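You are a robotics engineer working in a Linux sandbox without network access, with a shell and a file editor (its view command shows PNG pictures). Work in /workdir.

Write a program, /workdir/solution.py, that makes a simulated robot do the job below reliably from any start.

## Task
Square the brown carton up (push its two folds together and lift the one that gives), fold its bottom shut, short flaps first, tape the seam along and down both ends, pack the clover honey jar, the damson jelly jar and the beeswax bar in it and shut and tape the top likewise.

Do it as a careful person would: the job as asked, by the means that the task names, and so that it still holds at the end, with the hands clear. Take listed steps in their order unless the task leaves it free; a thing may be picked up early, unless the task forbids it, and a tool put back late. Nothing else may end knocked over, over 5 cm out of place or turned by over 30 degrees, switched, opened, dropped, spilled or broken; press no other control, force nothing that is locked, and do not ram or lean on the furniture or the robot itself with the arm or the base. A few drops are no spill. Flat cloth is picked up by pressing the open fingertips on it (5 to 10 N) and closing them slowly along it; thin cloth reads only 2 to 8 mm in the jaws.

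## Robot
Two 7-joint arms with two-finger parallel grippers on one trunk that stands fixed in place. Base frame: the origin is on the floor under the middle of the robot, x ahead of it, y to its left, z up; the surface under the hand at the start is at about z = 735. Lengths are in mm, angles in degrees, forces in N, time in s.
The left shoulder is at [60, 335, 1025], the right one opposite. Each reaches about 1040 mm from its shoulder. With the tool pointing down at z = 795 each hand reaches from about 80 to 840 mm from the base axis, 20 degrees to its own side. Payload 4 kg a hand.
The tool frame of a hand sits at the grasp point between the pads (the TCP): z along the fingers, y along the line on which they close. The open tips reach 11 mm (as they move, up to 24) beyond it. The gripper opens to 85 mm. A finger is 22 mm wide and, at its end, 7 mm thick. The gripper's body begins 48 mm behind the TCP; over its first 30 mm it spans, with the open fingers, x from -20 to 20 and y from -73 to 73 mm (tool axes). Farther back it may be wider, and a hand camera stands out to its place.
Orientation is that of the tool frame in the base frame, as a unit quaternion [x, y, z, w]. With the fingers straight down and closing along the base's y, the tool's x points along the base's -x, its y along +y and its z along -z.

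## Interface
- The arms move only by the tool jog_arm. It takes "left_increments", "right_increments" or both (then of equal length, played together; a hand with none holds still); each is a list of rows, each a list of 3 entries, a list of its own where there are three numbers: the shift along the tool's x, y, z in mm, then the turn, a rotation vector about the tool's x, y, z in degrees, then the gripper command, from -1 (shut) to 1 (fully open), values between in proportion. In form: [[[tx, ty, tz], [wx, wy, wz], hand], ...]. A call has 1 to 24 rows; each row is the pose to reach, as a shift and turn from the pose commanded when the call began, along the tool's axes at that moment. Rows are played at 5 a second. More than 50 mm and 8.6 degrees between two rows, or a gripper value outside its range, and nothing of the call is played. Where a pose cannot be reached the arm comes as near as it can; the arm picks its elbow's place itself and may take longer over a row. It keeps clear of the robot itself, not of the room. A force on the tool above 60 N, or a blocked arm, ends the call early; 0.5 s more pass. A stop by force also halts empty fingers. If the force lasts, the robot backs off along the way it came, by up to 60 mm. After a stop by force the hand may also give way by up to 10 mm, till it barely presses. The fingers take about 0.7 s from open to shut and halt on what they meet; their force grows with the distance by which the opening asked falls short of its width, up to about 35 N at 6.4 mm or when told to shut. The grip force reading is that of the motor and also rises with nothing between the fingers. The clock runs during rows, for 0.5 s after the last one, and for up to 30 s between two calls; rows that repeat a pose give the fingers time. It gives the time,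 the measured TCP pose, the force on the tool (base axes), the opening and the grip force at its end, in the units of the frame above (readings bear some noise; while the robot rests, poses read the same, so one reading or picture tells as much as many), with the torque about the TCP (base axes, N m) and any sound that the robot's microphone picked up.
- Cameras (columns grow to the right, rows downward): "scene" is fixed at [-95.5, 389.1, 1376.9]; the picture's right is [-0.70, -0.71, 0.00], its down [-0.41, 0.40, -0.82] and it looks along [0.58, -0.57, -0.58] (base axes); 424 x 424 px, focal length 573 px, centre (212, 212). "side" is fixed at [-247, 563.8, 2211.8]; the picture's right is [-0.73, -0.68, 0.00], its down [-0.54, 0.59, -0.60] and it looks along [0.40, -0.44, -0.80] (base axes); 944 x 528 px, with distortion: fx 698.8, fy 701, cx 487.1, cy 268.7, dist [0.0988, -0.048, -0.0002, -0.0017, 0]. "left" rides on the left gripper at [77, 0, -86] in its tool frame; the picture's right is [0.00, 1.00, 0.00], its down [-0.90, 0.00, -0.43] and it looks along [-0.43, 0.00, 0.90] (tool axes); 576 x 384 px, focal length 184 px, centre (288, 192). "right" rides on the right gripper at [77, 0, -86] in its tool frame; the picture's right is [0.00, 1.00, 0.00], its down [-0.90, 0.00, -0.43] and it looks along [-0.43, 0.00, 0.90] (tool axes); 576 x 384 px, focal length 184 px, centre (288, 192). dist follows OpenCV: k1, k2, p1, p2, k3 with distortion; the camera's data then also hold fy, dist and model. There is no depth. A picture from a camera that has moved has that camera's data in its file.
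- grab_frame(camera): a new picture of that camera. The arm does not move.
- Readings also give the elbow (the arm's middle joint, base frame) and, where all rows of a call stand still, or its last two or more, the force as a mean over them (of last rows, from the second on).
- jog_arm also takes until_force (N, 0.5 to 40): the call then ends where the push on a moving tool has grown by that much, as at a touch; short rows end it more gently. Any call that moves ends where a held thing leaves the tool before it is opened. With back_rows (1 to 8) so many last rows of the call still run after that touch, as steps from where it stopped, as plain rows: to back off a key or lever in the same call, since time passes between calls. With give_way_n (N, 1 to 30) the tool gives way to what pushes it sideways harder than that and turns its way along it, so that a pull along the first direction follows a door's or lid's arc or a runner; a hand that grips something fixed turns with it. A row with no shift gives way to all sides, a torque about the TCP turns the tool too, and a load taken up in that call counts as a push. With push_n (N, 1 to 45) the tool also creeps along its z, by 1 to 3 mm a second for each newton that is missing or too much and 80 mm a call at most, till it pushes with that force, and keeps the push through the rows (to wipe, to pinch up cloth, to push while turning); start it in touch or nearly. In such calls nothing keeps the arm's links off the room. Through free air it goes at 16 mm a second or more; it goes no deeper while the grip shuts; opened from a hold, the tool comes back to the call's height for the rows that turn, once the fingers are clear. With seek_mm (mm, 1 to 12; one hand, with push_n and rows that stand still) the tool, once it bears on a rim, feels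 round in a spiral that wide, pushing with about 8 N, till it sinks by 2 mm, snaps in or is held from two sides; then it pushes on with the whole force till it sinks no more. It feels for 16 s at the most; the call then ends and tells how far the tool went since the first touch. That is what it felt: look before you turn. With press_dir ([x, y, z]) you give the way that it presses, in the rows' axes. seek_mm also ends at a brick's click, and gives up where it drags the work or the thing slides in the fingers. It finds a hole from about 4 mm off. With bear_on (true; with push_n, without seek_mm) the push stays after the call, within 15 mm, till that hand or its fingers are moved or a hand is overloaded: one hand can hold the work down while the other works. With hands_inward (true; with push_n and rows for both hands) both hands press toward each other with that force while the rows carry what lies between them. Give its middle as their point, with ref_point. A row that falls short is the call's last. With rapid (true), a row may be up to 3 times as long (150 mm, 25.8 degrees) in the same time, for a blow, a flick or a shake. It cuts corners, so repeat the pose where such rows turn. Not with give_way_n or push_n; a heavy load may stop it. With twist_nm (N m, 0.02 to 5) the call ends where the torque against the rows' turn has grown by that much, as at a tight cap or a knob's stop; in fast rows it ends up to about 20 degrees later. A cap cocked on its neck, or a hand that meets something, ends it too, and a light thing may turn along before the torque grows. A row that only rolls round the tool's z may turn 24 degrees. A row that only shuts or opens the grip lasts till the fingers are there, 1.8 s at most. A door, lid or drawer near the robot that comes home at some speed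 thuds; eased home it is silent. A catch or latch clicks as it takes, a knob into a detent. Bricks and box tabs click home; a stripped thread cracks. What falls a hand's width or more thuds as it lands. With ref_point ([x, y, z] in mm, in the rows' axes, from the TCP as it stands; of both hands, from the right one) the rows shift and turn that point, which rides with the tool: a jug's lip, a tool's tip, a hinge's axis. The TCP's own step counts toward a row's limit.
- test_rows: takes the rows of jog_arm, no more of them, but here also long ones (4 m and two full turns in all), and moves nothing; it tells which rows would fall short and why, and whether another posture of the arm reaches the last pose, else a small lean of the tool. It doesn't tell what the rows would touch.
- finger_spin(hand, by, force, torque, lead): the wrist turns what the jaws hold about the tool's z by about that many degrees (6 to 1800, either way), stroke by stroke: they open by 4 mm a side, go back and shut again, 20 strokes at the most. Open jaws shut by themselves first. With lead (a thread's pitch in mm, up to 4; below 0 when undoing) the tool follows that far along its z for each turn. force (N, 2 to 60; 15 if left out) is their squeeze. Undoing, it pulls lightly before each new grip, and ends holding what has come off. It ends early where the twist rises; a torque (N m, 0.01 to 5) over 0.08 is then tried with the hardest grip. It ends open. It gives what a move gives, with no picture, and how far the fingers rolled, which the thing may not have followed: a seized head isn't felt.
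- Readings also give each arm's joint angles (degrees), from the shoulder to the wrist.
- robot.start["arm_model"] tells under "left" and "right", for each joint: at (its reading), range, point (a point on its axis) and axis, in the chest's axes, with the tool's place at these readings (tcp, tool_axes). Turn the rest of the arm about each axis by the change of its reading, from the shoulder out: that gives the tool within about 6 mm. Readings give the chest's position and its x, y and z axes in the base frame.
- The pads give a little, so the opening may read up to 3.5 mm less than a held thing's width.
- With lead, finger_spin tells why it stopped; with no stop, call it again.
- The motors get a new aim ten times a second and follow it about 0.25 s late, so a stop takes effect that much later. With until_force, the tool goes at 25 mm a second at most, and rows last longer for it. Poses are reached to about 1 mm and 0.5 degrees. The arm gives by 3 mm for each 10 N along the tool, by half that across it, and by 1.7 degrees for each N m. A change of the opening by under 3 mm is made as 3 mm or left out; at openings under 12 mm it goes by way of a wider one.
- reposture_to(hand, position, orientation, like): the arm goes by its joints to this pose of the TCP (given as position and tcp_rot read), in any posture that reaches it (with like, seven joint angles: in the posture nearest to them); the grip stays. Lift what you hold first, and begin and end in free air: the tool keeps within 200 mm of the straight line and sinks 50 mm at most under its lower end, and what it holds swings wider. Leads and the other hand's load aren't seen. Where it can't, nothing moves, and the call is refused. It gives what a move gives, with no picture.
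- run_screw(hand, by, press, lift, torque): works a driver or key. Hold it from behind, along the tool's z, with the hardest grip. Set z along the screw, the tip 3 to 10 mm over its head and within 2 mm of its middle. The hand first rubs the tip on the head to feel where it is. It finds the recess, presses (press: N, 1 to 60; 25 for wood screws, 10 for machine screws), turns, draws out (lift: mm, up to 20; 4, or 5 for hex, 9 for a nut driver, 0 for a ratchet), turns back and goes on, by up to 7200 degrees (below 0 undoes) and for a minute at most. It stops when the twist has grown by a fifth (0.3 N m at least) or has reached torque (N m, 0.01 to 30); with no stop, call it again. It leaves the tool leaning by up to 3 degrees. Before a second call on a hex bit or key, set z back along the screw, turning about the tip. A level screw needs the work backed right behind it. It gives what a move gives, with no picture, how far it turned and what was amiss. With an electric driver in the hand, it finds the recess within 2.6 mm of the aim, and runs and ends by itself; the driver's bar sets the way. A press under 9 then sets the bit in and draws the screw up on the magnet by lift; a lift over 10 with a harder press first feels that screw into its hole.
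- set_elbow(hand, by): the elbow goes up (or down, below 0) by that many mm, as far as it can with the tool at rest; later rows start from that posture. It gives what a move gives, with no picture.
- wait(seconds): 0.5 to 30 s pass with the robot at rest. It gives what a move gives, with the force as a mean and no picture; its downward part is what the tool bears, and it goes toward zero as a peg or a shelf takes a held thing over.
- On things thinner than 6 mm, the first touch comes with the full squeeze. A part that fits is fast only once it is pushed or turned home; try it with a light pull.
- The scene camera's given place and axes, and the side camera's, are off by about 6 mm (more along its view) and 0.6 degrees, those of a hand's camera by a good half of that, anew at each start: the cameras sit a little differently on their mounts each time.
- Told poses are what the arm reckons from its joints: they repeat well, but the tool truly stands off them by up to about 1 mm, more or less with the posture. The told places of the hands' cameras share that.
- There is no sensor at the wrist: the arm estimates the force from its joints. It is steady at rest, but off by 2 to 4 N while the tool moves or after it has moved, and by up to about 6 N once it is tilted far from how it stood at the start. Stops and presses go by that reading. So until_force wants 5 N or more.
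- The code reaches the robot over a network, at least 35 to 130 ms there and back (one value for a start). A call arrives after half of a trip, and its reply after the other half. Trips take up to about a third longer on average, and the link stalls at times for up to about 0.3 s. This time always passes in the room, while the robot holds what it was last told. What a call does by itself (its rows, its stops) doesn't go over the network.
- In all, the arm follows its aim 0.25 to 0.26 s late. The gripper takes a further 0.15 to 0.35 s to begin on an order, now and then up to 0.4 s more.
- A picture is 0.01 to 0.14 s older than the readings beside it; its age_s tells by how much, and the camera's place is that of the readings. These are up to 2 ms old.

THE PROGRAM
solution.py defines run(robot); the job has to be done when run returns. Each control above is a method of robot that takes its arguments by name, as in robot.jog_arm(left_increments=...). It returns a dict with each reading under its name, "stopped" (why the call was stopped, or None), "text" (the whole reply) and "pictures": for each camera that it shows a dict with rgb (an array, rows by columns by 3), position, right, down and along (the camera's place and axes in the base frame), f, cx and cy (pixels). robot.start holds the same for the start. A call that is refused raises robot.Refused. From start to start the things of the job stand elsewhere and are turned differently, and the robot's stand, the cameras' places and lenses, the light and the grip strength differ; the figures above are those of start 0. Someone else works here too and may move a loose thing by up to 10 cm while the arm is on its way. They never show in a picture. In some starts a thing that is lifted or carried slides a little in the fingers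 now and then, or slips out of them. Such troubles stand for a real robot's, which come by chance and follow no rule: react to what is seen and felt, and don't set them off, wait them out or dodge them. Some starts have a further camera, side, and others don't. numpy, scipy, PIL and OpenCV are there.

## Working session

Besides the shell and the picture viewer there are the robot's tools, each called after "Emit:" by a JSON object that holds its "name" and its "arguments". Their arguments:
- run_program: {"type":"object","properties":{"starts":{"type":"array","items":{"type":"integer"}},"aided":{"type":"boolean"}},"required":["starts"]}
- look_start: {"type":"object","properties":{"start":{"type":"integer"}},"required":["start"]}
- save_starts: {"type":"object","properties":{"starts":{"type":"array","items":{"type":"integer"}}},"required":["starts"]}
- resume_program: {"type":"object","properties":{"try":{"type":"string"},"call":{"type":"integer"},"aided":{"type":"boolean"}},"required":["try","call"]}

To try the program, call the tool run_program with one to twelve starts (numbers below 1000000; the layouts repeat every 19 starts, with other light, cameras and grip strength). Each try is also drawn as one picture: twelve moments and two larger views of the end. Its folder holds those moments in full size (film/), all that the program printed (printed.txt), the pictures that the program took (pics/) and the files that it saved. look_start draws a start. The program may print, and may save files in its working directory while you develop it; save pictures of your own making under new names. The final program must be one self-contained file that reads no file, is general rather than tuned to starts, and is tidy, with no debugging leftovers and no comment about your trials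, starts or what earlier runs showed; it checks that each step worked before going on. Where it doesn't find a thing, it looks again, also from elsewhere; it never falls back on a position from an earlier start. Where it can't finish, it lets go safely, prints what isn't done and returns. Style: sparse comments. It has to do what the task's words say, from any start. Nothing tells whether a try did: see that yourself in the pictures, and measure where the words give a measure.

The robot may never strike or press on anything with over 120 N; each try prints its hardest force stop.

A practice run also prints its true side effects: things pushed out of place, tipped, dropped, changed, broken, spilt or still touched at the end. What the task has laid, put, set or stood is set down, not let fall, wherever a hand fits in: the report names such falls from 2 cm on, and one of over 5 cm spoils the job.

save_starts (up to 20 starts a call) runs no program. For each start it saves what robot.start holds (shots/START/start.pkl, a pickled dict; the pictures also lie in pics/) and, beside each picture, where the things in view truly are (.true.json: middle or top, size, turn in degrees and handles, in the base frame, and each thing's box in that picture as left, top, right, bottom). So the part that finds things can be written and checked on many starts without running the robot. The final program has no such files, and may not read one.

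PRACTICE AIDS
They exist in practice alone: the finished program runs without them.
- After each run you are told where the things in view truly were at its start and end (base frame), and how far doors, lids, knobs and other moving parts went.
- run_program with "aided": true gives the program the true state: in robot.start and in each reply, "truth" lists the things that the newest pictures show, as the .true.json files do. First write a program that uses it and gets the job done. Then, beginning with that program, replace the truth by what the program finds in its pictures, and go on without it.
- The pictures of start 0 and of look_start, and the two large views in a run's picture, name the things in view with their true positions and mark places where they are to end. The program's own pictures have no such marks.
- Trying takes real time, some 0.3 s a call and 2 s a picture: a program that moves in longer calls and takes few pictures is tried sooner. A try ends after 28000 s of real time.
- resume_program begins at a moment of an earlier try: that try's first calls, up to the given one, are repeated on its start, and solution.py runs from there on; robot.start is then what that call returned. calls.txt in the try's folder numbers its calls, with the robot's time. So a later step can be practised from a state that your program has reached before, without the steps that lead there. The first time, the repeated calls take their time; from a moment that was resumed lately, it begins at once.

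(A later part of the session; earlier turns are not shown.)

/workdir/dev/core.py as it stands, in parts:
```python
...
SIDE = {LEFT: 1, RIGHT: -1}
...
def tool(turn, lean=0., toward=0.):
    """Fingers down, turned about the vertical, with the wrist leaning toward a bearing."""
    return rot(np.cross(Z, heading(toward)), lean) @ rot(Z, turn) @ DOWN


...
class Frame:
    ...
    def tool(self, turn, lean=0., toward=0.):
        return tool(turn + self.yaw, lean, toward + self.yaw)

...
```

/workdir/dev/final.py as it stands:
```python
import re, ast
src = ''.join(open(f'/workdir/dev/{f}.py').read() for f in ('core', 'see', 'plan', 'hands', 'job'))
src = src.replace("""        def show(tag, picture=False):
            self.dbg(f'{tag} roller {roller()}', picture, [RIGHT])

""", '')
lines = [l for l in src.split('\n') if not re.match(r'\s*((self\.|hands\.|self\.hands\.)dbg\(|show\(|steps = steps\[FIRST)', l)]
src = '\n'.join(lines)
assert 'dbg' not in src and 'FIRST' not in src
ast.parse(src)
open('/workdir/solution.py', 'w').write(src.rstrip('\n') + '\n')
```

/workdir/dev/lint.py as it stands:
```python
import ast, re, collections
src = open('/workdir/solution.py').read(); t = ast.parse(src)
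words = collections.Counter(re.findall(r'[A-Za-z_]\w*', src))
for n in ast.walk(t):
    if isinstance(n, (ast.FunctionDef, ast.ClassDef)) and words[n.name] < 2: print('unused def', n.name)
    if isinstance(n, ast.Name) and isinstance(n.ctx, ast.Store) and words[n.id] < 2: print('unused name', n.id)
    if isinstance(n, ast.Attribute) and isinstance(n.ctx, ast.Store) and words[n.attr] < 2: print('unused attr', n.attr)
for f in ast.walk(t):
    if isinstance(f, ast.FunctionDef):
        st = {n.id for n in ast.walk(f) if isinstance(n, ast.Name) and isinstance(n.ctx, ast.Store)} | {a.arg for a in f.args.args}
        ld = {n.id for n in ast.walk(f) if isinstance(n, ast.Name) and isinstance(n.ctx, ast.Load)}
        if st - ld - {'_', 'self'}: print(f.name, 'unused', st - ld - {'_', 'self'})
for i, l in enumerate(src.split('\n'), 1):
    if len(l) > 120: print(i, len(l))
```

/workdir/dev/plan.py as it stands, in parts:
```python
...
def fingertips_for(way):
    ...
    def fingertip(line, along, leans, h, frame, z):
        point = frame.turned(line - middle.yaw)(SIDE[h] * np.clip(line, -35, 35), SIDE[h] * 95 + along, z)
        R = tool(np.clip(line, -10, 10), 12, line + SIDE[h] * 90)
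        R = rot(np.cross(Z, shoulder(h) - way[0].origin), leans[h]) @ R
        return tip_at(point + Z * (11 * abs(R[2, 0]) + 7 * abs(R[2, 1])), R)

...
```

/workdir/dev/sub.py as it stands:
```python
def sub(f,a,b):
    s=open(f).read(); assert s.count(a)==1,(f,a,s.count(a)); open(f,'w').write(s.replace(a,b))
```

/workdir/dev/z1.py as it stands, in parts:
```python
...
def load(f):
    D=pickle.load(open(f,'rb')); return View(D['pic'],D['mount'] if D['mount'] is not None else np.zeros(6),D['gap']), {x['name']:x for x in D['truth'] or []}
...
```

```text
truly, parts that move: brown carton back wall turns from 90 (shut) to 0 (open) degrees: 178 at the start, 47.3 to 178 on the way, 92.6 at the end; brown carton back top flap turns from 90 (shut) to 0 (open) degrees: 0 at the start, 0 to 0.6 on the way, 0.6 at the end; brown carton right top flap turns from 90 (shut) to 0 (open) degrees: -0 at the start, -0 to -0 on the way, -0 at the end; brown carton back bottom flap turns from 90 (shut) to 0 (open) degrees: 0 at the start, 0 to 0 on the way, 0 at the end; brown carton front top flap turns from 90 (shut) to 0 (open) degrees: 0 at the start, 0 to 1 on the way, 1 at the end; brown carton left wall turns from 90 (shut) to 0 (open) degrees: 2 at the start, 2 to 132.7 on the way, 87.4 at the end; brown carton left top flap turns from 90 (shut) to 0 (open) degrees: 0 at the start, 0 to 0 on the way, 0 at the end; brown carton front bottom flap turns from 90 (shut) to 0 (open) degrees: 0 at the start, 0 to 0.1 on the way, 0.1 at the end
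shuffled 75 {'flat': (433, -234, 71), 'tape': (521, -621, 5), 'clov': (456, 125, 1), 'dams': (381, 236, 1), 'bees': (527, 252, 30)} 139.0
Done.
real 439

start 148: the program ran to its end; ended at 503 s after 249 calls; force stops 0; side effects: none; picture: runs/074_start148/film.png
truly, at the start (base frame, mm): brown carton middle [428.0, -140.0, 737.0], turned -111.0 degrees; clover honey jar middle [437.0, 109.0, 768.0], turned 63.0 degrees; brown carton inside top [387.0, -124.0, 813.0], turned -111.0 degrees; damson jelly jar middle [444.0, 205.0, 768.0], turned -12.0 degrees; beeswax bar middle [323.0, 107.0, 747.0], turned -31.0 degrees; brown carton front top flap middle [511.0, -172.0, 737.0], turned to 0.0 degrees (shut 90.0, open 0.0); brown carton left top flap middle [520.0, -138.0, 743.0], turned to 0.0 degrees (shut 90.0, open 0.0); brown carton back top flap middle [456.0, -312.0, 746.0], turned to 0.0 degrees (shut 90.0, open 0.0); brown carton left wall middle [441.0, -107.0, 743.0], turned to 2.0 degrees (shut 90.0, open 0.0); brown carton back wall middle [374.0, -279.0, 746.0], turned to 178.0 degrees (shut 90.0, open 0.0); carton leaflet middle [701.0, -67.0, 868.0], turned -85.0 degrees; brown carton left bottom flap middle [362.0, -76.0, 743.0], turned to 0.0 degrees (shut 90.0, open 0.0); brown carton front bottom flap middle [346.0, -107.0, 737.0], turned to 0.0 degrees (shut 90.0, open 0.0); brown carton back bottom flap middle [291.0, -247.0, 746.0], turned to 0.0 degrees (shut 90.0, open 0.0); red tape gun middle [451.0, -560.0, 764.0], turned 21.0 degrees
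truly, at the end (base frame, mm): brown carton middle [375.0, -235.0, 861.0], turned -63.0 degrees; clover honey jar middle [501.0, 114.0, 768.0], turned 63.0 degrees; brown carton inside top [444.0, -201.0, 906.0], turned -63.0 degrees; damson jelly jar middle [444.0, 205.0, 768.0], turned -12.0 degrees; beeswax bar middle [402.0, 355.0, 747.0], turned -31.0 degrees; brown carton front bottom flap middle [375.0, -235.0, 950.0], turned to 0.4 degrees (shut 90.0, open 0.0); brown carton right bottom flap middle [495.0, -302.0, 946.0], turned to 0.5 degrees (shut 90.0, open 0.0); brown carton left bottom flap middle [395.0, -103.0, 946.0], turned to 1.0 degrees (shut 90.0, open 0.0); brown carton back bottom flap middle [514.0, -170.0, 950.0], turned to 0.0 degrees (shut 90.0, open 0.0); brown carton left wall middle [395.0, -103.0, 861.0], turned to 88.5 degrees (shut 90.0, open 0.0); brown carton right wall middle [495.0, -302.0, 861.0], turned to 88.5 degrees (shut 90.0, open 0.0); brown carton back wall middle [514.0, -170.0, 861.0], turned to 91.5 degrees (shut 90.0, open 0.0); brown carton left top flap middle [395.0, -103.0, 777.0], turned to 0.0 degrees (shut 90.0, open 0.0); brown carton front top flap middle [376.0, -235.0, 773.0], turned to 0.5 degrees (shut 90.0, open 0.0); carton leaflet middle [724.0, -36.0, 868.0], turned -81.0 degrees; brown carton right top flap middle [495.0, -302.0, 777.0], turned to 0.3 degrees (shut 90.0, open 0.0)
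truly, parts that move: brown carton front top flap turns from 90 (shut) to 0 (open) degrees: 0 at the start, 0 to 0.6 on the way, 0.5 at the end; brown carton left top flap turns from 90 (shut) to 0 (open) degrees: 0 at the start, 0 to 0 on the way, 0 at the end; brown carton back top flap turns from 90 (shut) to 0 (open) degrees: 0 at the start, -0.1 to 0.3 on the way, 0.1 at the end; brown carton left wall turns from 90 (shut) to 0 (open) degrees: 2 at the start, 2 to 133 on the way, 88.5 at the end; brown carton back wall turns from 90 (shut) to 0 (open) degrees: 178 at the start, 47 to 178 on the way, 91.5 at the end; brown carton left bottom flap turns from 90 (shut) to 0 (open) degrees: 0 at the start, 0 to 1.6 on the way, 1 at the end; brown carton front bottom flap turns from 90 (shut) to 0 (open) degrees: 0 at the start, 0 to 0.4 on the way, 0.4 at the end; brown carton back bottom flap turns from 90 (shut) to 0 (open) degrees: 0 at the start, 0 to 0 on the way, 0 at the end
shuffled -174 {'flat': (370, -240, -172), 'tape': (461, -620, 25), 'clov': (500, 113, 0), 'dams': (441, 206, 4), 'bees': (401, 353, -31)} 235.1
Done.
real 654
```

```bash
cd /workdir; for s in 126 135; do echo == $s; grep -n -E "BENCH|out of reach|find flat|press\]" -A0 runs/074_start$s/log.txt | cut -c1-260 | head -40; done
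```

```text
== 126
16:BENCH 230.0 441.0 {'flat': (370, -70, 21), 'tape': (507, -448, 24), 'clov': (313, 310, -2), 'dams': (414, 242, -2), 'bees': (519, 133, 82)} {'left': array([  0.7,   2.8, -10.2,  -0. ,   0.2,  -0.2]), 'right': array([-1.6,  3.1, -6.2,  0.1,  0.1,  0.5])}
--
41:   find flat carton 369.9 -71.9 21.0 sk 0.0 fits 0.95 seen 1.00
42:[press] t=81.1 n=52
--
49:   find flat carton 369.4 -212.6 36.5 sk -0.0 fits 0.97 seen 0.85
--
51:   find flat carton 369.6 -212.8 36.5 sk -0.0 fits 0.97 seen 1.00
52:[press] t=112.9 n=67
--
59:   find flat carton 388.5 -225.8 40.0 sk -0.0 fits 0.98 seen 0.89
--
61:   find flat carton 388.6 -226.1 39.9 sk -0.0 fits 0.97 seen 1.00
62:   NOTE ['right hand out of reach, approached as far as the arm can: row 5 (row 5: joint 1, 7 at its end (1 is at the shoulder); short by 7.0 mm and 7.0 degrees)']
--
69:   find flat carton 388.2 -226.0 39.8 sk -0.0 fits 0.93 seen 1.00
70:[press] t=174.5 n=97
--
77:   find flat carton 428.7 -230.7 36.6 sk -0.0 fits 0.97 seen 0.77
--
79:   find flat carton 428.9 -230.9 36.4 sk -0.0 fits 0.98 seen 1.00
80:[press] t=204.2 n=111
--
87:   find flat carton 420.5 -229.9 38.0 sk -0.0 fits 0.98 seen 0.79
--
89:   find flat carton 420.6 -229.6 37.9 sk -0.0 fits 0.98 seen 1.00
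--
106:BENCH 230.0 445.0 {'flat': (420, -230, 38), 'tape': (500, -621, 25), 'clov': (312, 309, -2), 'dams': (414, 242, 0), 'bees': (519, 132, 82)} {'left': array([ -0.2,   2.1, -11.5,  -0. ,   0.3,  -0.2]), 'right': array([-0.8,  2.5, -5.5,  0.1,  0. ,  0.5])}
--
123:   find flat carton 420.1 -230.2 37.8 sk -0.0 fits 0.99 seen 1.00
124:[press] t=276.8 n=156
--
131:   find flat carton 446.6 -274.6 2.2 sk -0.0 fits 1.00 seen 1.00
== 135
14:BENCH 170.0 411.0 {'flat': (387, -205, -3), 'tape': (492, -570, 4), 'clov': (235, -46, -2), 'dams': (310, 73, -2), 'bees': (601, 134, 36)} {'left': array([ 3.1,  2.1, -1.5,  0.5,  0.2, -0.1]), 'right': array([ 2.5, -0.7,  2.4, -0.2,  0.3,  0.5])}
--
81:   find flat carton 387.5 -206.8 -3.3 sk -0.0 fits 0.98 seen 1.00
82:[press] t=155.6 n=94
--
89:   find flat carton 350.5 -225.8 24.8 sk -0.0 fits 0.98 seen 0.82
--
91:   find flat carton 350.4 -225.6 24.7 sk -0.0 fits 0.98 seen 1.00
92:[press] t=184.5 n=108
--
99:   find flat carton 361.4 -221.3 31.1 sk -0.0 fits 0.97 seen 0.78
--
101:   find flat carton 361.8 -221.4 31.0 sk 0.0 fits 0.98 seen 1.00
102:   NOTE ['right hand out of reach, approached as far as the arm can: row 5 (row 5: joint 1, 7 at its end (1 is at the shoulder); short by 4.0 mm and 3.0 degrees)']
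--
109:   find flat carton 361.6 -221.8 31.1 sk 0.0 fits 0.98 seen 1.00
110:[press] t=247.0 n=138
--
117:   find flat carton 384.7 -223.3 27.0 sk -0.0 fits 1.00 seen 0.71
--
119:   find flat carton 384.8 -223.4 26.8 sk -0.0 fits 0.98 seen 1.00
120:   NOTE ['right hand out of reach, approached as far as the arm can: row 6 (row 6: joint 1, 7 at its end (1 is at the shoulder); short by 4.0 mm and 4.0 degrees)']
--
127:   find flat carton 385.0 -223.8 26.9 sk -0.0 fits 0.98 seen 1.00
--
142:BENCH 170.0 431.0 {'flat': (385, -223, 27), 'tape': (500, -623, 5), 'clov': (339, 275, -1), 'dams': (400, 154, -2), 'bees': (601, 134, 36)} {'left': array([ 2.8,  0.3, -2.5,  0.3,  0.3, -0.1]), 'right': array([ 3.6,  0. ,  2.8, -0.1,  0.1,  0.5])}
--
180:   find flat carton 385.2 -224.2 26.8 sk 0.0 fits 0.99 seen 1.00
181:[press] t=379.9 n=215
--
188:   find flat carton 432.8 -277.7 1.6 sk -0.0 fits 0.99 seen 1.00
```

```bash
cd /workdir; python - <<'E'
import pickle,glob,numpy as np,re
for s in (126,148):
    print(s)
    for f in sorted(glob.glob(f'runs/074_start{s}/d*.pkl')):
        D=pickle.load(open(f,'rb'))
        T={x['name']:x for x in D['truth'] or []}
        l=T.get('carton leaflet'); c=T.get('brown carton')
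        print(f[-14:], l and (l['centre'],l.get('yaw'),l.get('size')), c and (c['centre'],c.get('yaw')))
E
```

```text
126
/d001_left.pkl None ([343.0, -1.0, 737.0], -69.0)
d002_right.pkl None ([343.0, -1.0, 737.0], -69.0)
/d003_left.pkl ([684.0, -97.0, 868.0], -92.0, [420.0, 193.0, 265.0]) ([343.0, -1.0, 737.0], -69.0)
d004_right.pkl ([684.0, -97.0, 868.0], -92.0, [420.0, 193.0, 265.0]) ([343.0, -1.0, 737.0], -69.0)
/d005_left.pkl ([684.0, -97.0, 868.0], -92.0, [420.0, 193.0, 265.0]) ([343.0, -1.0, 737.0], -69.0)
d006_right.pkl ([684.0, -97.0, 868.0], -92.0, [420.0, 193.0, 265.0]) ([343.0, -1.0, 737.0], -69.0)
/d007_left.pkl ([684.0, -97.0, 868.0], -92.0, [420.0, 193.0, 265.0]) ([343.0, -1.0, 737.0], -69.0)
d008_right.pkl ([684.0, -97.0, 868.0], -92.0, [420.0, 193.0, 265.0]) ([343.0, -1.0, 737.0], -69.0)
d009_right.pkl ([684.0, -97.0, 868.0], -92.0, [420.0, 193.0, 265.0]) ([343.0, -1.0, 737.0], -69.0)
d010_right.pkl ([684.0, -97.0, 868.0], -92.0, [420.0, 193.0, 265.0]) ([343.0, -1.0, 737.0], -69.0)
d011_right.pkl ([684.0, -97.0, 868.0], -92.0, [420.0, 193.0, 265.0]) ([343.0, -1.0, 737.0], -69.0)
d012_right.pkl None ([343.0, -1.0, 737.0], -69.0)
d013_right.pkl ([684.0, -97.0, 868.0], -92.0, [420.0, 193.0, 265.0]) ([325.0, -152.0, 737.0], -53.0)
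d014_right.pkl None ([325.0, -152.0, 737.0], -53.0)
d015_right.pkl ([698.0, -79.0, 868.0], -90.0, [420.0, 193.0, 265.0]) ([341.0, -168.0, 737.0], -50.0)
d016_right.pkl None ([341.0, -168.0, 737.0], -50.0)
d017_right.pkl None ([341.0, -168.0, 737.0], -50.0)
d018_right.pkl ([710.0, -71.0, 868.0], -87.0, [420.0, 193.0, 265.0]) ([384.0, -170.0, 737.0], -53.0)
d019_right.pkl None ([384.0, -170.0, 737.0], -53.0)
d020_right.pkl ([711.0, -71.0, 868.0], -87.0, [420.0, 193.0, 265.0]) ([375.0, -170.0, 737.0], -52.0)
d021_right.pkl None ([375.0, -170.0, 737.0], -52.0)
/d022_left.pkl None ([375.0, -170.0, 737.0], -52.0)
d023_right.pkl None ([375.0, -170.0, 737.0], -52.0)
/d024_left.pkl ([711.0, -71.0, 868.0], -87.0, [420.0, 193.0, 265.0]) ([375.0, -170.0, 737.0], -52.0)
d025_right.pkl ([711.0, -71.0, 868.0], -87.0, [420.0, 193.0, 265.0]) ([375.0, -170.0, 737.0], -52.0)
/d026_left.pkl ([711.0, -71.0, 868.0], -87.0, [420.0, 193.0, 265.0]) ([375.0, -170.0, 737.0], -52.0)
d027_right.pkl ([711.0, -71.0, 868.0], -87.0, [420.0, 193.0, 265.0]) ([375.0, -170.0, 737.0], -52.0)
/d028_left.pkl ([711.0, -71.0, 868.0], -87.0, [420.0, 193.0, 265.0]) ([375.0, -170.0, 737.0], -52.0)
d029_right.pkl ([711.0, -71.0, 868.0], -87.0, [420.0, 193.0, 265.0]) ([375.0, -170.0, 737.0], -52.0)
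/d030_left.pkl ([711.0, -71.0, 868.0], -87.0, [420.0, 193.0, 265.0]) ([375.0, -170.0, 737.0], -52.0)
d031_right.pkl None ([375.0, -170.0, 737.0], -52.0)
d032_right.pkl None ([444.0, -198.0, 737.0], -88.0)
d033_right.pkl ([711.0, -71.0, 868.0], -87.0, [420.0, 193.0, 265.0]) ([364.0, -180.0, 861.0], -78.0)
/d034_left.pkl ([711.0, -71.0, 868.0], -87.0, [420.0, 193.0, 265.0]) ([364.0, -180.0, 861.0], -78.0)
d035_right.pkl ([711.0, -71.0, 868.0], -87.0, [420.0, 193.0, 265.0]) ([364.0, -180.0, 861.0], -78.0)
d036_right.pkl ([711.0, -71.0, 868.0], -87.0, [420.0, 193.0, 265.0]) ([379.0, -237.0, 861.0], -63.0)
148
/d001_left.pkl ([701.0, -67.0, 868.0], -85.0, [420.0, 193.0, 265.0]) ([428.0, -140.0, 737.0], -111.0)
d002_right.pkl ([701.0, -67.0, 868.0], -85.0, [420.0, 193.0, 265.0]) ([428.0, -140.0, 737.0], -111.0)
/d003_left.pkl ([701.0, -67.0, 868.0], -85.0, [420.0, 193.0, 265.0]) ([428.0, -140.0, 737.0], -111.0)
d004_right.pkl ([701.0, -67.0, 868.0], -85.0, [420.0, 193.0, 265.0]) ([428.0, -140.0, 737.0], -111.0)
/d005_left.pkl ([701.0, -67.0, 868.0], -85.0, [420.0, 193.0, 265.0]) ([428.0, -140.0, 737.0], -111.0)
d006_right.pkl ([701.0, -67.0, 868.0], -85.0, [420.0, 193.0, 265.0]) ([428.0, -140.0, 737.0], -111.0)
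/d007_left.pkl ([701.0, -67.0, 868.0], -85.0, [420.0, 193.0, 265.0]) ([428.0, -140.0, 737.0], -111.0)
/d008_left.pkl ([701.0, -67.0, 868.0], -85.0, [420.0, 193.0, 265.0]) ([428.0, -140.0, 737.0], -111.0)
/d009_left.pkl ([701.0, -67.0, 868.0], -85.0, [420.0, 193.0, 265.0]) ([428.0, -140.0, 737.0], -111.0)
/d010_left.pkl ([701.0, -67.0, 868.0], -85.0, [420.0, 193.0, 265.0]) ([428.0, -140.0, 737.0], -111.0)
/d011_left.pkl None ([428.0, -140.0, 737.0], -111.0)
/d012_left.pkl ([701.0, -67.0, 868.0], -85.0, [420.0, 193.0, 265.0]) ([428.0, -140.0, 737.0], -111.0)
/d013_left.pkl None ([428.0, -140.0, 737.0], -111.0)
d014_right.pkl ([701.0, -67.0, 868.0], -85.0, [420.0, 193.0, 265.0]) ([428.0, -140.0, 737.0], -111.0)
d015_right.pkl ([701.0, -67.0, 868.0], -85.0, [420.0, 193.0, 265.0]) ([428.0, -140.0, 737.0], -111.0)
d016_right.pkl ([701.0, -67.0, 868.0], -85.0, [420.0, 193.0, 265.0]) ([428.0, -140.0, 737.0], -111.0)
d017_right.pkl ([701.0, -67.0, 868.0], -85.0, [420.0, 193.0, 265.0]) ([428.0, -140.0, 737.0], -111.0)
d018_right.pkl ([701.0, -67.0, 868.0], -85.0, [420.0, 193.0, 265.0]) ([428.0, -140.0, 737.0], -111.0)
d019_right.pkl ([701.0, -67.0, 868.0], -85.0, [420.0, 193.0, 265.0]) ([451.0, -208.0, 737.0], -160.0)
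d020_right.pkl ([701.0, -67.0, 868.0], -85.0, [420.0, 193.0, 265.0]) ([439.0, -271.0, 737.0], 157.0)
d021_right.pkl ([701.0, -67.0, 868.0], -85.0, [420.0, 193.0, 265.0]) ([398.0, -305.0, 737.0], 113.0)
d022_right.pkl ([701.0, -67.0, 868.0], -85.0, [420.0, 193.0, 265.0]) ([381.0, -313.0, 737.0], 98.0)
d023_right.pkl ([701.0, -67.0, 868.0], -85.0, [420.0, 193.0, 265.0]) ([381.0, -313.0, 737.0], 98.0)
/d024_left.pkl None ([381.0, -313.0, 737.0], 98.0)
d025_right.pkl None ([381.0, -313.0, 737.0], 98.0)
/d026_left.pkl ([701.0, -67.0, 868.0], -85.0, [420.0, 193.0, 265.0]) ([381.0, -313.0, 737.0], 98.0)
d027_right.pkl ([701.0, -67.0, 868.0], -85.0, [420.0, 193.0, 265.0]) ([381.0, -313.0, 737.0], 98.0)
/d028_left.pkl ([701.0, -67.0, 868.0], -85.0, [420.0, 193.0, 265.0]) ([381.0, -313.0, 737.0], 98.0)
d029_right.pkl ([701.0, -67.0, 868.0], -85.0, [420.0, 193.0, 265.0]) ([381.0, -313.0, 737.0], 98.0)
/d030_left.pkl ([701.0, -67.0, 868.0], -85.0, [420.0, 193.0, 265.0]) ([381.0, -313.0, 737.0], 98.0)
d031_right.pkl ([701.0, -67.0, 868.0], -85.0, [420.0, 193.0, 265.0]) ([381.0, -313.0, 737.0], 98.0)
/d032_left.pkl ([701.0, -67.0, 868.0], -85.0, [420.0, 193.0, 265.0]) ([381.0, -313.0, 737.0], 98.0)
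d033_right.pkl ([701.0, -67.0, 868.0], -85.0, [420.0, 193.0, 265.0]) ([381.0, -313.0, 737.0], 98.0)
d034_right.pkl ([711.0, -50.0, 868.0], -83.0, [420.0, 193.0, 265.0]) ([498.0, -321.0, 737.0], 144.0)
d035_right.pkl ([714.0, -40.0, 868.0], -83.0, [420.0, 193.0, 265.0]) ([523.0, -265.0, 737.0], -172.0)
d036_right.pkl ([723.0, -36.0, 868.0], -81.0, [420.0, 193.0, 265.0]) ([491.0, -226.0, 737.0], -126.0)
d037_right.pkl ([724.0, -36.0, 868.0], -81.0, [420.0, 193.0, 265.0]) ([448.0, -201.0, 737.0], -93.0)
d038_right.pkl ([724.0, -36.0, 868.0], -81.0, [420.0, 193.0, 265.0]) ([366.0, -182.0, 861.0], -76.0)
/d039_left.pkl ([724.0, -36.0, 868.0], -81.0, [420.0, 193.0, 265.0]) ([366.0, -182.0, 861.0], -76.0)
d040_right.pkl ([724.0, -36.0, 868.0], -81.0, [420.0, 193.0, 265.0]) ([366.0, -182.0, 861.0], -76.0)
d041_right.pkl ([724.0, -36.0, 868.0], -81.0, [420.0, 193.0, 265.0]) ([375.0, -235.0, 861.0], -63.0)
```

```bash
cd /workdir/dev; python - <<'E'
from sub import sub
sub('plan.py', "R = tool(np.clip(line, -10, 10), 12, line + SIDE[h] * 90)", "R = tool(SIDE[h] * 15, 12, line + SIDE[h] * 90)")
E
cat core.py see.py plan.py hands.py > /tmp/lib.py; cat fz4.py; python fz4.py; grep -n -A16 "def drag_flat" ../sol072.py
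```

```text
import sys, time
sys.argv.append('x')
exec(open('fz.py').read())
def check(b, flat):
    goal = Frame(b.work.x, b.work.y - HALF_WIDTH); out = []
    while abs(flat.yaw) > 1 or not out:
        step = goal.turned(flat.yaw - np.clip(flat.yaw, -50, 50 if flat.yaw > 80 else 80))
        way = [flat] + b.flat_way(flat, step); t = time.time(); on = fingertips_for(way); t = time.time() - t
        st = [(f, TABLE + 5) for f in way] + [(way[0], TABLE + 200), (way[-1], SAFE - 20)]
        s = max(strain(h, on(h, *a)) for h in HANDS for a in st)
        ap = min((cdist(A[:, :3], B[:, :3]) - A[:, 3:] - B[:, 3]).min() for A, B in ((hand_balls(on(LEFT, *a)), hand_balls(on(RIGHT, *a))) for a in st))
        cr = min(on(LEFT, *a).p[1] - on(RIGHT, *a).p[1] for a in st)
        out.append(f'[{on.args[0]:.0f} {on.args[1]} {on.args[2][LEFT]},{on.args[2][RIGHT]} s{s:.0f} a{ap:.0f} c{cr:.0f}]'); flat = step
    return ' '.join(out), t
for k in range(19):
    b = bench(k); f = b.things[FLAT]; b.things = {FLAT: f, GUN: Frame(500, -630, 15)}
    print(k, round(f.yaw), check(b, f)[0], end=' | ')
print()
for k, x, y in ((2, 370, -280), (17, 590, -30)):
    b = bench(k)
    for yaw in (-170, -130, -100, -75, -50, 60, 80, 100, 130, 160):
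        f = Frame(x, y, yaw); b.things = {FLAT: f, GUN: Frame(500, -630, 15)}; print(x, y, yaw, *check(b, f)[:1])
print(check(b, f)[1])
0 -10 [-5 0 0,0 s0 a97 c199] | 1 31 [28 0 0,0 s0 a100 c199] | 2 -3 [-3 0 0,0 s0 a97 c200] | 3 -10 [-9 0 0,0 s0 a98 c200] | 4 -2 [-2 0 0,0 s0 a97 c200] | 5 6 [6 0 0,0 s0 a97 c200] | 6 0 [-0 0 0,0 s0 a97 c200] | 7 -1 [-0 0 0,0 s0 a97 c200] | 8 14 [13 0 0,0 s0 a98 c200] | 9 34 [31 0 0,0 s0 a101 c199] | 10 27 [24 0 0,0 s0 a99 c199] | 11 0 [0 0 0,0 s0 a97 c200] | 12 21 [19 0 0,0 s0 a98 c199] | 13 -26 [-13 0 0,0 s0 a98 c192] | 14 73 [37 0 0,0 s0 a91 c130] | 15 -21 [-19 0 0,0 s0 a98 c199] | 16 -36 [-32 0 0,0 s0 a101 c198] | 17 -5 [-5 0 0,0 s0 a97 c200] | 18 27 [24 0 0,0 s0 a99 c199] | 
370 -280 -170 [15 0 0,-10 s0 a91 c130] [85 0 10,0 s0 a97 c5] [-25 0 10,-10 s0 a73 c124] [-18 0 0,0 s0 a98 c200]
370 -280 -130 [75 0 0,0 s0 a84 c39] [-35 0 10,-20 s0 a65 c112] [-3 0 0,0 s0 a91 c178]
370 -280 -100 [-75 45 30,-20 s37 a54 c48] [-5 0 0,0 s0 a70 c140]
370 -280 -75 [-30 0 0,-20 s0 a58 c114] [-2 0 0,0 s0 a97 c184]
370 -280 -50 [-5 0 0,-10 s0 a61 c139]
370 -280 60 [54 0 0,0 s0 a90 c162]
370 -280 80 [40 0 0,0 s0 a92 c110]
370 -280 100 [55 0 0,0 s0 a91 c42] [5 0 0,0 s0 a70 c140]
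370 -280 130 [105 0 30,10 s0 a83 c-60] [8 0 0,0 s0 a62 c59]
370 -280 160 [-25 0 10,-20 s0 a64 c123] [85 0 0,0 s0 a82 c2] [6 0 0,0 s0 a65 c115]
590 -30 -170 [35 0 0,0 s0 a94 c164] [65 0 10,0 s0 a104 c8] [-65 0 20,-10 s0 a87 c141] [-18 0 0,0 s0 a98 c200]
590 -30 -130 [95 0 10,10 s0 a83 c39] [-75 0 20,-10 s0 a78 c111] [-27 0 0,0 s0 a100 c199]
590 -30 -100 [-55 0 20,-10 s0 a46 c44] [-45 0 10,0 s0 a110 c186]
590 -30 -75 [-30 0 10,0 s0 a77 c118] [-22 0 0,0 s0 a99 c199]
590 -30 -50 [-5 0 0,0 s0 a70 c140]
590 -30 60 [54 0 0,10 s0 a89 c164]
590 -30 80 [72 0 0,20 s0 a70 c109]
590 -30 100 [55 0 0,20 s0 a65 c46] [45 0 0,0 s0 a96 c183]
590 -30 130 [-55 0 30,-10 s0 a42 c46] [72 0 0,0 s0 a78 c105]
590 -30 160 [-25 0 20,0 s0 a72 c126] [105 0 10,0 s0 a85 c2] [54 0 0,0 s0 a90 c162]
0.137664794921875
893:    def drag_flat(self, way):
894-        """Slides the flat carton along a list of frames under two fingertips."""
895-        middle = way[len(way) // 2].yaw
896-        flip = middle - wrap(middle, 180)
897-
898-        def leaning(h, frame, z, lean):
899-            point = frame.turned(-flip)(0, SIDE[h] * 95, z)
900-            R = tool(np.clip(middle - flip, -10, 25), 12, middle - flip + SIDE[h] * 90)
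901-            R = rot(np.cross(Z, shoulder(h) - way[0].origin), lean) @ R
902-            return tip_at(point + Z * (11 * abs(R[2, 0]) + 7 * abs(R[2, 1])), R)
903-        leans = {h: min((0, 10, 20, 30), key=lambda lean: strain(h, leaning(h, way[0], TABLE + 200, lean)))
904-                 for h in HANDS}
905-
906-        def on(h, frame, z):
907-            return leaning(h, frame, z, leans[h])
908-        self.both(on, (way[0], TABLE + 200), (way[0], TABLE + 40))
909-        self.both(on, (way[0], TABLE + 20), step=10)
```

```bash
cd /workdir/dev; python final.py; python lint.py; wc ../solution.py; awk 'length>120{print FILENAME": "FNR": "length}' ../solution.py; grep -n "#" ../solution.py; cat see.py
```

```text
unused def __call__
ready_gun unused {'attempt'}
stand_up unused {'attempt'}
square_up unused {'attempt'}
tidy unused {'attempt'}
766 122
 1673  9913 80620 ../solution.py
../solution.py: 766: 122
289:# The carton, measured from the middle of its walls.
297:# The tape gun: x from handle to roller, y toward the roll.
709:# Where each thing goes along the carton, and how the hand leans to fit in there.
995:        # A fingertip that lifts off stops the call and slackens the clasp: clasp again and go on.
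1166:            # Left to itself, the elbow would now swing back over the shoulder toward the trunk.


# The carton, measured from the middle of its walls.
HALF_LENGTH, HALF_WIDTH, CARD = 110., 75., 3.5
SHORT_HINGE, LONG_HINGE, LONG_FLAP = 47., 50.5, 77.
END, FLANK, RIM = HALF_LENGTH + CARD, HALF_WIDTH + CARD, LONG_HINGE + LONG_FLAP
LID = LONG_HINGE + CARD / 2
ON_FLAPS, ON_SIDE, UPRIGHT = TABLE + 126.5, TABLE + FLANK, TABLE + 52.5
FLAT_END, SLOT = HALF_LENGTH + HALF_WIDTH, HALF_LENGTH - HALF_WIDTH

# The tape gun: x from handle to roller, y toward the roll.
ROLL, ROLL_RADIUS = (36.1, 9.6), 54.4
ROLLER, ROLLER_RADIUS = (141., -51.3), 13.
TAIL = 56.

CLOVER, DAMSON, BAR = 'clover honey jar', 'damson jelly jar', 'beeswax bar'
FLAT, CARTON, GUN, FALLEN = 'flat carton', 'carton', 'tape gun', 'fallen jar'
JARS, GOODS = (CLOVER, DAMSON), (CLOVER, DAMSON, BAR)
WARMTH, REDNESS, YELLOWNESS, ROSINESS = np.array([(1, 0, -1), (1, 0, 0), (.5, .5, -1), (1.5, -1, -.5)], np.float32)


def rectangle(x0, x1, y0, y1):
    return np.array([(x0, y0), (x1, y0), (x1, y1), (x0, y1)], float)


def circle(x, y, radius):
    return np.array([(x + radius * cos(a), y + radius * sin(a)) for a in range(0, 360, 15)])


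def prism(polygon, *heights):
    return np.vstack([np.column_stack([polygon, np.full(len(polygon), z)]) for z in heights])


class Shape:
    """Convex parts, each an outline with a top and perhaps a foot, and the colour in which their edges show."""
    folds, give = (0.,), .01

    def __init__(self, colour, period, *parts, skews=(0.,)):
        self.colour, self.period, self.skews = colour, period, skews
        self.outlines = [part[0] for part in parts]
        self.top = parts[0][1]
        self.parts = [prism(*part) for part in parts]
        self.radius = max(np.linalg.norm(outline, axis=1).max() for outline in self.outlines)

    def at(self, frame):
        return [frame.place(part) for part in self.parts]

    def border(self, frame, step=8.):
        """Points along the outline of the top, and the inward normals there."""
        points, inward = [], []
        for outline in self.outlines:
            corners = frame.place(prism(outline, self.top))
            for a, b in zip(corners, np.roll(corners, -1, axis=0)):
                shares = np.linspace(0, 1, 2 * math.ceil(norm(b - a) / step) + 1)[1::2]
                points += [a + k * (b - a) for k in shares]
                inward += [unit((a[1] - b[1], b[0] - a[0]))] * len(shares)
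        return np.array(points), np.array(inward)


class Folded(Shape):
    """The carton with its upper short flaps folded in, and the long ones at the frame's angles."""
    folds, give = range(36, 91, 6), 2.

    def __init__(self, height):
        super().__init__(WARMTH, 180, (rectangle(-FLANK, FLANK, -END, END), height + LID))
        self.hinge = height + LONG_HINGE
        flanks = prism(rectangle(-FLANK, FLANK, -HALF_LENGTH, HALF_LENGTH), self.hinge + 1)
        ends = prism(rectangle(-HALF_WIDTH, HALF_WIDTH, -END, END), height + SHORT_HINGE, TABLE + 2)
        self.parts = [np.vstack([flanks, ends])]

    def at(self, frame):
        flaps = [[(side * (HALF_WIDTH + CARD * cos(a) - r * sin(a)), y, self.hinge + CARD * sin(a) + r * cos(a))
                  for r in (12, LONG_FLAP) for y in (-108, 108)] for side, a in zip((-1, 1), frame.folds)]
        return [frame.place(part) for part in self.parts + flaps]


class Sprung(Shape):
    """The carton lying on a long wall, sprung back to the frame's first angle."""

    def __init__(self, angle):
        (right, top), (left, _) = self.section(angle)[2:]
        super().__init__(WARMTH, 360, (rectangle(-127, 127, right, left), TABLE + top))
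        self.folds = (angle,)

    @staticmethod
    def section(angle):
        y, z = 2 * HALF_WIDTH * cos(angle), 2 * HALF_WIDTH * sin(angle) + 7
        return [(FLAT_END + 1, 4), (-SLOT, 2), (1 - SLOT - y, z), (FLAT_END - y, z)]

    def at(self, frame):
        return [frame.place([(x, y, TABLE + z) for x in (-127, 127) for y, z in self.section(frame.folds[0])])]


class OnEdge(Shape):
    """The tape gun standing on its roll, nose down by a pitch; the origin is under the hub, which faces positive y."""

    def __init__(self, pitch):
        super().__init__(WARMTH, 360, (circle(0, 0, ROLL_RADIUS), TABLE + 2 * ROLL_RADIUS))
        self.folds = (pitch,)

        def stood(outline, *depths):
            return (prism(outline, *depths) - (*ROLL, 0)) @ (rot(Y, pitch) @ rot(X, -90)).T + Z * (TABLE + ROLL_RADIUS)
        self.parts = [stood(circle(*ROLL, ROLL_RADIUS), -24, 27), stood(HANDLE, -13.6, 14.5),
                      stood(circle(*ROLLER, ROLLER_RADIUS), -24, 27)]
        self.red = stood([(x, -17) for x in range(-145, -30, 16)], 0)
        self.warm = stood([*circle(*ROLL, 42)[::4], ROLLER], 0)


class Lying(Shape):
    """A jar on its side, with the lid at positive x."""

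    def __init__(self):
        super().__init__(ROSINESS, 180, (rectangle(-33, 33, -27, 27), TABLE + 27))
        upright = np.vstack([prism(circle(0, 0, 27), -32, 14), prism(circle(0, 0, 25), 32)])
        self.parts = [upright @ rot(Y, 90).T + Z * self.top]


def carton(top, **options):
    return Shape(WARMTH, 180, (rectangle(-FLANK, FLANK, -END, END), top, TABLE + 2), **options)


HANDLE = rectangle(-152.8, -23.6, -28.1, -6.5)
SHEET = Shape(WARMTH, 180, (rectangle(-127, 127, -FLAT_END, FLAT_END), TABLE + 11))
SHAPES = {
    FLAT: Shape(WARMTH, 360, (rectangle(-127.7, 127.7, -183, SLOT), TABLE + 14, TABLE + 11),
                (rectangle(-126.1, 126.1, SLOT, 183.4), TABLE + 9, TABLE + 3),
                (rectangle(-50, 50, -184.3, 187.1), TABLE + 9, TABLE + 3)),
    GUN: Shape(WARMTH, 360, (circle(*ROLL, ROLL_RADIUS), TABLE + 56, TABLE + 5), (HANDLE, TABLE + 43.5, TABLE + 15.4)),
    BAR: Shape(YELLOWNESS, 180, (rectangle(-42.5, 42.5, -21.2, 21.2), TABLE + 25, TABLE + 1)),
    FALLEN: Lying(), **dict.fromkeys(JARS, Shape(REDNESS, 1, (circle(0, 0, 26.9), TABLE + 67)))}
SPRUNG = [Sprung(angle) for angle in (12, 20, 28, 36, 44)]
ON_EDGE = [OnEdge(48.5), OnEdge(-20.)]
TUBE = carton(ON_FLAPS + RIM - 2, skews=(0., -12., -24., -36., -48., 12.))
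OPEN_BOX = carton(UPRIGHT + RIM - 2)
ON_ITS_SIDE = Shape(WARMTH, 360, (rectangle(-LONG_HINGE, LID, 3 - END, 3 + END), ON_SIDE + FLANK, TABLE + 2),
                    (rectangle(1 - RIM, -LONG_HINGE, 3 - HALF_LENGTH, 3 + HALF_LENGTH), ON_SIDE + FLANK))
BOTTOM_UP, SHUT_BOX = Folded(ON_FLAPS), Folded(UPRIGHT)


Edges = namedtuple('Edges', 'weights normals pixels seen whole')


class View:
    """A hand camera's picture; mount is how far that camera sits off its told place (mm and degrees)."""
    FINGERS = np.array([(0, 384), (60, 290), (150, 250), (198, 216), (232, 216), (226, 262), (212, 300), (236, 318)])

    def __init__(self, picture, mount, gap=85.):
        self.rgb = np.asarray(picture['rgb'], np.float32)
        self.place = np.array(picture['position'], float)
        self.axes = np.array([picture[k] for k in ('right', 'down', 'along')], float)
        self.f, self.centre = picture['f'], np.array([picture['cx'], picture['cy']]) - .5
        self.mount = mount
        self.clear = np.zeros(self.rgb.shape[:2], np.float32)
        self.clear[3:-3, 3:-3] = 1
        half = self.FINGERS if gap > 78 else self.FINGERS[:4]
        hand = np.vstack([half, (half * (-1, 1) + (2 * self.centre[0], 0))[::-1]])
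        cv2.fillPoly(self.clear, [hand.astype(np.int32)], 0)

    def project(self, points):
        p = (points - self.place) @ self.axes.T - self.mount[:3]
        p = p + np.cross(p, np.radians(self.mount[3:]))
        return self.centre + self.f * p[..., :2] / np.maximum(p[..., 2:], 1.)

    @staticmethod
    def sample(image, pixels):
        flat = pixels.astype(np.float32).reshape(len(pixels), -1, 2)
        return cv2.remap(image, flat, None, cv2.INTER_LINEAR).reshape(pixels.shape[:-1] + image.shape[2:])

    def colours(self, points):
        pixels = self.project(points)
        return self.sample(self.rgb, pixels)[self.sample(self.clear, pixels) > .99]

    def table(self):
        """Which pixels have the table's blue."""
        red, green, blue = cv2.split(cv2.GaussianBlur(self.rgb, (0, 0), .8))
        tint = (blue - red) / (blue + red + 20)
        usual = np.median(tint[(tint > .07) & (self.clear > 0)])
        return ((tint > .55 * usual) & (blue > green) & (green > red)).astype(np.float32) * self.clear

    def plain(self):
        """Which pixels are neither hidden nor washed out."""
        return (self.rgb.min(axis=2) < 200) * self.clear

    def red(self):
        red, green, blue = cv2.split(self.rgb)
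        return (red - green > 22 + 2 * np.maximum(green - blue, 0)) * self.clear

    def warm(self):
        red, green, blue = cv2.split(self.rgb)
        return ((red - blue > 25) & (green > blue)) * self.clear

    def hub(self):
        """Where the picture shows the red hub of a gun that the hand holds."""
        count, _, sizes, middles = cv2.connectedComponentsWithStats(np.uint8(self.red()[30:200, 150:330]))
        return middles[max(range(1, count), key=lambda k: sizes[k, cv2.CC_STAT_AREA], default=0)]

    def silhouette(self, parts):
        """Points on the outline of convex parts, as weights on their corners, with outward normals."""
        corners = self.project(np.vstack(parts)).astype(np.float32)
        first = np.cumsum([0] + [len(part) for part in parts])
        hulls = [a + cv2.convexHull(corners[a:b], returnPoints=False)[:, 0] for a, b in zip(first, first[1:])]
        weights, normals = [], []
        for hull in hulls:
            for i, j in zip(hull, np.roll(hull, -1)):
                edge = corners[j] - corners[i]
                count = min(60, round(norm(edge) / 3))
                for k in (np.arange(count) + .5) / max(count, 1):
                    pixel = (corners[i] + k * edge).tolist()
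                    others = (corners[other] for other in hulls if other is not hull)
                    if all(cv2.pointPolygonTest(other, pixel, True) < -1.5 for other in others):
                        weights.append(np.bincount([i, j], [1 - k, k], len(corners)))
                        normals.append(unit((edge[1], -edge[0])))
        return np.reshape(weights, (-1, len(corners))), np.reshape(normals, (-1, 2))

    def edges(self, parts, colour, reach):
        """Looks across the outline for the place where the colour ends."""
        weights, normals = self.silhouette(parts)
        pixels = self.project(weights @ np.vstack(parts))
        seen = self.sample(self.clear, pixels) > .99 if len(pixels) else np.zeros(0, bool)
        weights, normals, pixels = weights[seen], normals[seen], pixels[seen]
        if not seen.any():
            return Edges(weights, normals, pixels, 0, len(seen))
        steps = np.arange(-reach - 1, reach + 1.1, .25)
        image = cv2.GaussianBlur(self.rgb @ colour, (0, 0), .7)
        profile = self.sample(image, pixels[:, None] + steps[:, None] * normals[:, None])
        fall, steps = profile[:, :-6] - profile[:, 6:], steps[3:-3]
        best = np.argmax(fall * np.exp(-(steps / (2 * reach)) ** 2), axis=1)
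        strength = fall[np.arange(len(fall)), best]
        share = np.maximum(fall - .6 * strength[:, None], 0) * (abs(steps - steps[best][:, None]) < 1.6) + 1e-9
        found = (strength > 7) & (best > 0) & (best < len(steps) - 1)
        pixels = pixels + normals * (share @ steps / share.sum(axis=1))[:, None]
        return Edges(weights[found], normals[found], pixels[found], seen.sum(), len(seen))


def fit(views, things, reaches=(5, 3, 2), mounts=()):
    """Fits things, each a shape and its rough frame, to the edges in the views; also the mounts, if given.

    Each frame that is returned tells which share of its outline was seen, and which share of that fits.
    """
    prior = np.concatenate([(f.x, f.y, f.yaw, f.skew, *f.folds) for _, f in things] + [np.zeros(6 * len(mounts))])
    spread = np.concatenate([(30, 30, 10, 15 if len(shape.skews) > 1 else shape.give, 10, 10)
                             for shape, _ in things] + [(2, 2, 8, .25, .25, .25)] * len(mounts))
    split = 6 * len(things)
    numbers = np.concatenate([prior[:split], *mounts])

    def unpack(numbers):
        for mount, values in zip(mounts, numbers[split:].reshape(-1, 6)):
            mount[:] = values
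        return [Frame(*values) for values in numbers[:split].reshape(-1, 6)]

    def misses(numbers):
        corners = [np.vstack(shape.at(frame)) for (shape, _), frame in zip(things, unpack(numbers))]
        return [np.concatenate([((view.project(edge.weights @ points) - edge.pixels) * edge.normals).sum(axis=1)
                                for view, edge in zip(views, row)]) for points, row in zip(corners, edges)]

    def errors(numbers):
        off, soft = np.concatenate(misses(numbers)), .2 * reach
        return np.r_[np.sign(off) * np.sqrt(np.log1p((off / soft) ** 2)) * soft, (numbers - prior) / spread * .6]
    for reach in reaches:
        edges = [[view.edges(shape.at(frame), shape.colour, reach) for view in views]
                 for (shape, _), frame in zip(things, unpack(numbers))]
        numbers = least_squares(errors, numbers, x_scale=spread, max_nfev=10).x
    frames = unpack(numbers)
    for frame, off, row in zip(frames, misses(numbers), edges):
        seen = sum(edge.seen for edge in row)
        frame.seen = seen / max(1, sum(edge.whole for edge in row))
        frame.fits = (abs(off) < 1.5).sum() / max(1, seen)
    return frames


def search(views, shape, near, reach, yaws=None, count=1, cell=3.):
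    """The likeliest places of a shape within reach of a frame, each with a score of up to 1."""
    margin = int(shape.radius * (1.25 if len(shape.skews) > 1 else 1) / cell) + 2
    span = int(reach / cell) + margin
    xs, ys = (middle + cell * np.arange(-span, span + 1) for middle in (near.x, near.y))
    grid = np.stack(np.broadcast_arrays(xs[:, None], ys, shape.top), axis=-1)
    slope, votes = np.zeros((2, len(xs), len(ys)), np.float32), .3
    for view in views:
        pixels = view.project(grid)
        clear = cv2.erode(view.sample(view.clear, pixels), np.ones((5, 5))) > .99
        steep = np.array(np.gradient(cv2.GaussianBlur(view.sample(view.rgb @ shape.colour, pixels), (0, 0), 1.2)))
        slope += steep / np.maximum(np.hypot(*steep), 6) * clear
        votes = votes + clear
    slope /= np.float32(votes)
    if yaws is None:
        yaws = np.arange(-shape.period / 2, shape.period / 2, math.degrees(2 * cell / shape.radius))
    poses = [Frame(0, 0, yaw, skew) for yaw in yaws for skew in shape.skews]
    rows, columns = len(xs) - 2 * margin, len(ys) - 2 * margin
    best, which = np.full((rows, columns), -1.), np.zeros((rows, columns), int)
    for k, pose in enumerate(poses):
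        points, inward = shape.border(pose, 3 * cell)
        score = sum(a * slope[0, i:i + rows, j:j + columns] + b * slope[1, i:i + rows, j:j + columns] for (i, j), (a, b)
                    in zip(np.int32(np.rint(points[:, :2] / cell)) + margin, np.float32(inward))) / len(points)
        which[score > best] = k
        best = np.maximum(best, score)
    places = []
    best[xs[margin:-margin] < TABLE_BEGINS] = -1
    for _ in range(count):
        i, j = np.unravel_index(best.argmax(), best.shape)
        places.append(Frame(xs[i + margin], ys[j + margin], poses[which[i, j]].yaw, poses[which[i, j]].skew))
        places[-1].score = best[i, j]
        cv2.circle(best, (int(j), int(i)), int(40 / cell), -1, -1)
    return places


def colour_at(views, points):
    """The mean colour that the views show at some points."""
    samples = np.vstack([view.colours(points) for view in views])
    return samples.mean(axis=0) if len(samples) > 2 else np.full(3, np.nan)


def patch(frame, xs, ys, zs):
    return frame.place(np.stack(np.meshgrid(xs, ys, zs), axis=-1).reshape(-1, 3))


def slot_to_left(views, sheet):
    """Turns the flat carton's frame so that the slot between its flaps lies at positive y."""
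    across = np.r_[-115:-60:6, 65:120:6]

    def darkest(side):
        levels = [colour_at([view], patch(sheet, across, y, TABLE + 12)).sum() for view in views
                  for y in side * SLOT + np.arange(-14, 15, 2)]
        levels = np.reshape(levels, (len(views), -1))
        return sum(np.median(row) - row.min() for row in levels if not np.isnan(row).any())
    return sheet if darkest(1) >= darkest(-1) else sheet.turned(-180 * np.sign(sheet.yaw or 1))


def lid_ahead(views, jar):
    """By how much the hue of a lying jar turns from purple or amber to the lid's gold toward positive x."""
    def hue(side):
        band = [(side * x, 24 * sin(a), TABLE + 27 + 24 * cos(a)) for x in (25, 27, 29) for a in range(-60, 61, 10)]
        red, green, blue = colour_at(views, jar.place(band))
        return bearing((2 * red - green - blue, 1.73 * (green - blue))) if red > green else math.nan
    return np.nan_to_num(hue(1) - hue(-1))


def tape_share(views, box, places):
    """At which share of some places (y, z) round the carton's middle the views show tape."""
    def tint(view, xs, y, z):
        red, _, blue = colour_at([view], patch(box, xs, y, z))
        return (red - blue) / (red + blue + 20)

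    def shows(view, y, z):
        card = tint(view, np.r_[-54:-35:3, 36:55:3], y, z)
        return all(tint(view, side * np.arange(7, 16, 2), y, z) > card + .04 for side in (-1, 1))
    return np.mean([any(shows(view, y, z) for view in views) for y, z in places])


def looks_like(name, views, frame, top):
    """Tells things with like outlines apart by the colour of their tops."""
    middle = Frame(*frame(*ROLL)[:2]) if name == GUN else frame
    red, green, blue = colour_at(views, patch(middle, *[np.linspace(-16, 16, 17)] * 2, top))
    if name == BAR:
        return green - blue > max(10, min(1.4 * (red - green) + 6, .24 * (green + blue)))
    if name == GUN:
        return red > green + 50
    if name == FALLEN:
        return frame.fits > .66 and lid_ahead(views, frame) > 1
    if name == DAMSON:
        rosy = red > green + 1 and red + blue > 2 * green + 7
        return rosy and (red > 240 or red - blue > max(12, .6 * (red - green)))
    return name != CLOVER or red - 1 <= green < blue + 10


def find(views, name, shape, near, reach, yaws=None):
    """Where the views show a thing within reach of a frame, or None."""
    large = shape.radius > 100
    outline = SHEET if name == FLAT else shape
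    for place in search(views, outline, near, reach, yaws, *((2, 4.) if large else (4, 3.))):
        if place.score > (.25 if large else .5):
            if name == FLAT:
                place = slot_to_left(views, place)
            if name == FALLEN:
                ways = [fit(views, [(shape, place.turned(by))], (4, 2))[0] for by in range(0, 360, 90)]
                place = max(ways, key=lambda way: way.fits + min(lid_ahead(views, way), 8) / 30)
            place = max((Frame(place.x, place.y, place.yaw, place.skew, fold, fold) for fold in shape.folds),
                        key=lambda f: sum(len(view.edges(shape.at(f), shape.colour, 4).pixels) for view in views))
            frame, = fit(views, [(shape, place)], (7, 4, 2) if large else (4, 2))
            if frame.fits > .5 and frame.seen * len(views) > .3 and looks_like(name, views, frame, shape.top):
                return frame
    return None


def find_loose(views, name, near, reach):
    """Like find, for a thing that lies on the table; the flat carton may also have sprung half open."""
    frames = [find(views, name, SHAPES[name], near, reach)]
    if name == FLAT and not (frames[0] and frames[0].fits > .85):
        frames += [find(views, CARTON, shape, near, reach) for shape in SPRUNG]
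        frames = [frame for frame in frames if frame and frame.fits > .66]
    return max(filter(None, frames), key=lambda frame: frame.fits, default=None)


def find_gun_on_edge(views, near, reach):
    """Where a red handle and a warm roll show the tape gun standing on edge, or None."""
    offsets = np.arange(-reach, reach + 1, 10.)
    grid = np.stack(np.broadcast_arrays(near.x + offsets[:, None], near.y + offsets, 0), axis=-1).reshape(-1, 1, 3)
    red, warm = ([cv2.GaussianBlur(mask(view), (0, 0), 2) for view in views] for mask in (View.red, View.warm))

    def shown(masks, points):
        pixels = [view.project(grid + points) for view in views]
        seen = sum(view.sample(view.clear, p) for view, p in zip(views, pixels))
        return (sum(map(View.sample, masks, pixels)) / (seen + .5)).mean(axis=1)

    def likeliest(shape, yaw):
        turned = Frame(0, 0, yaw)
        scores = shown(red, turned.place(shape.red)) * shown(warm, turned.place(shape.warm))
        return scores.max(), (shape, Frame(*grid[scores.argmax(), 0, :2], yaw, 0, *shape.folds * 2))
    options = [likeliest(shape, yaw) for shape in ON_EDGE for yaw in range(0, 360, 8)]
    _, thing = max(options, key=lambda option: option[0])
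    frame, = fit(views, [thing], (6, 4, 2))
    return frame if frame.fits > .66 else None
```

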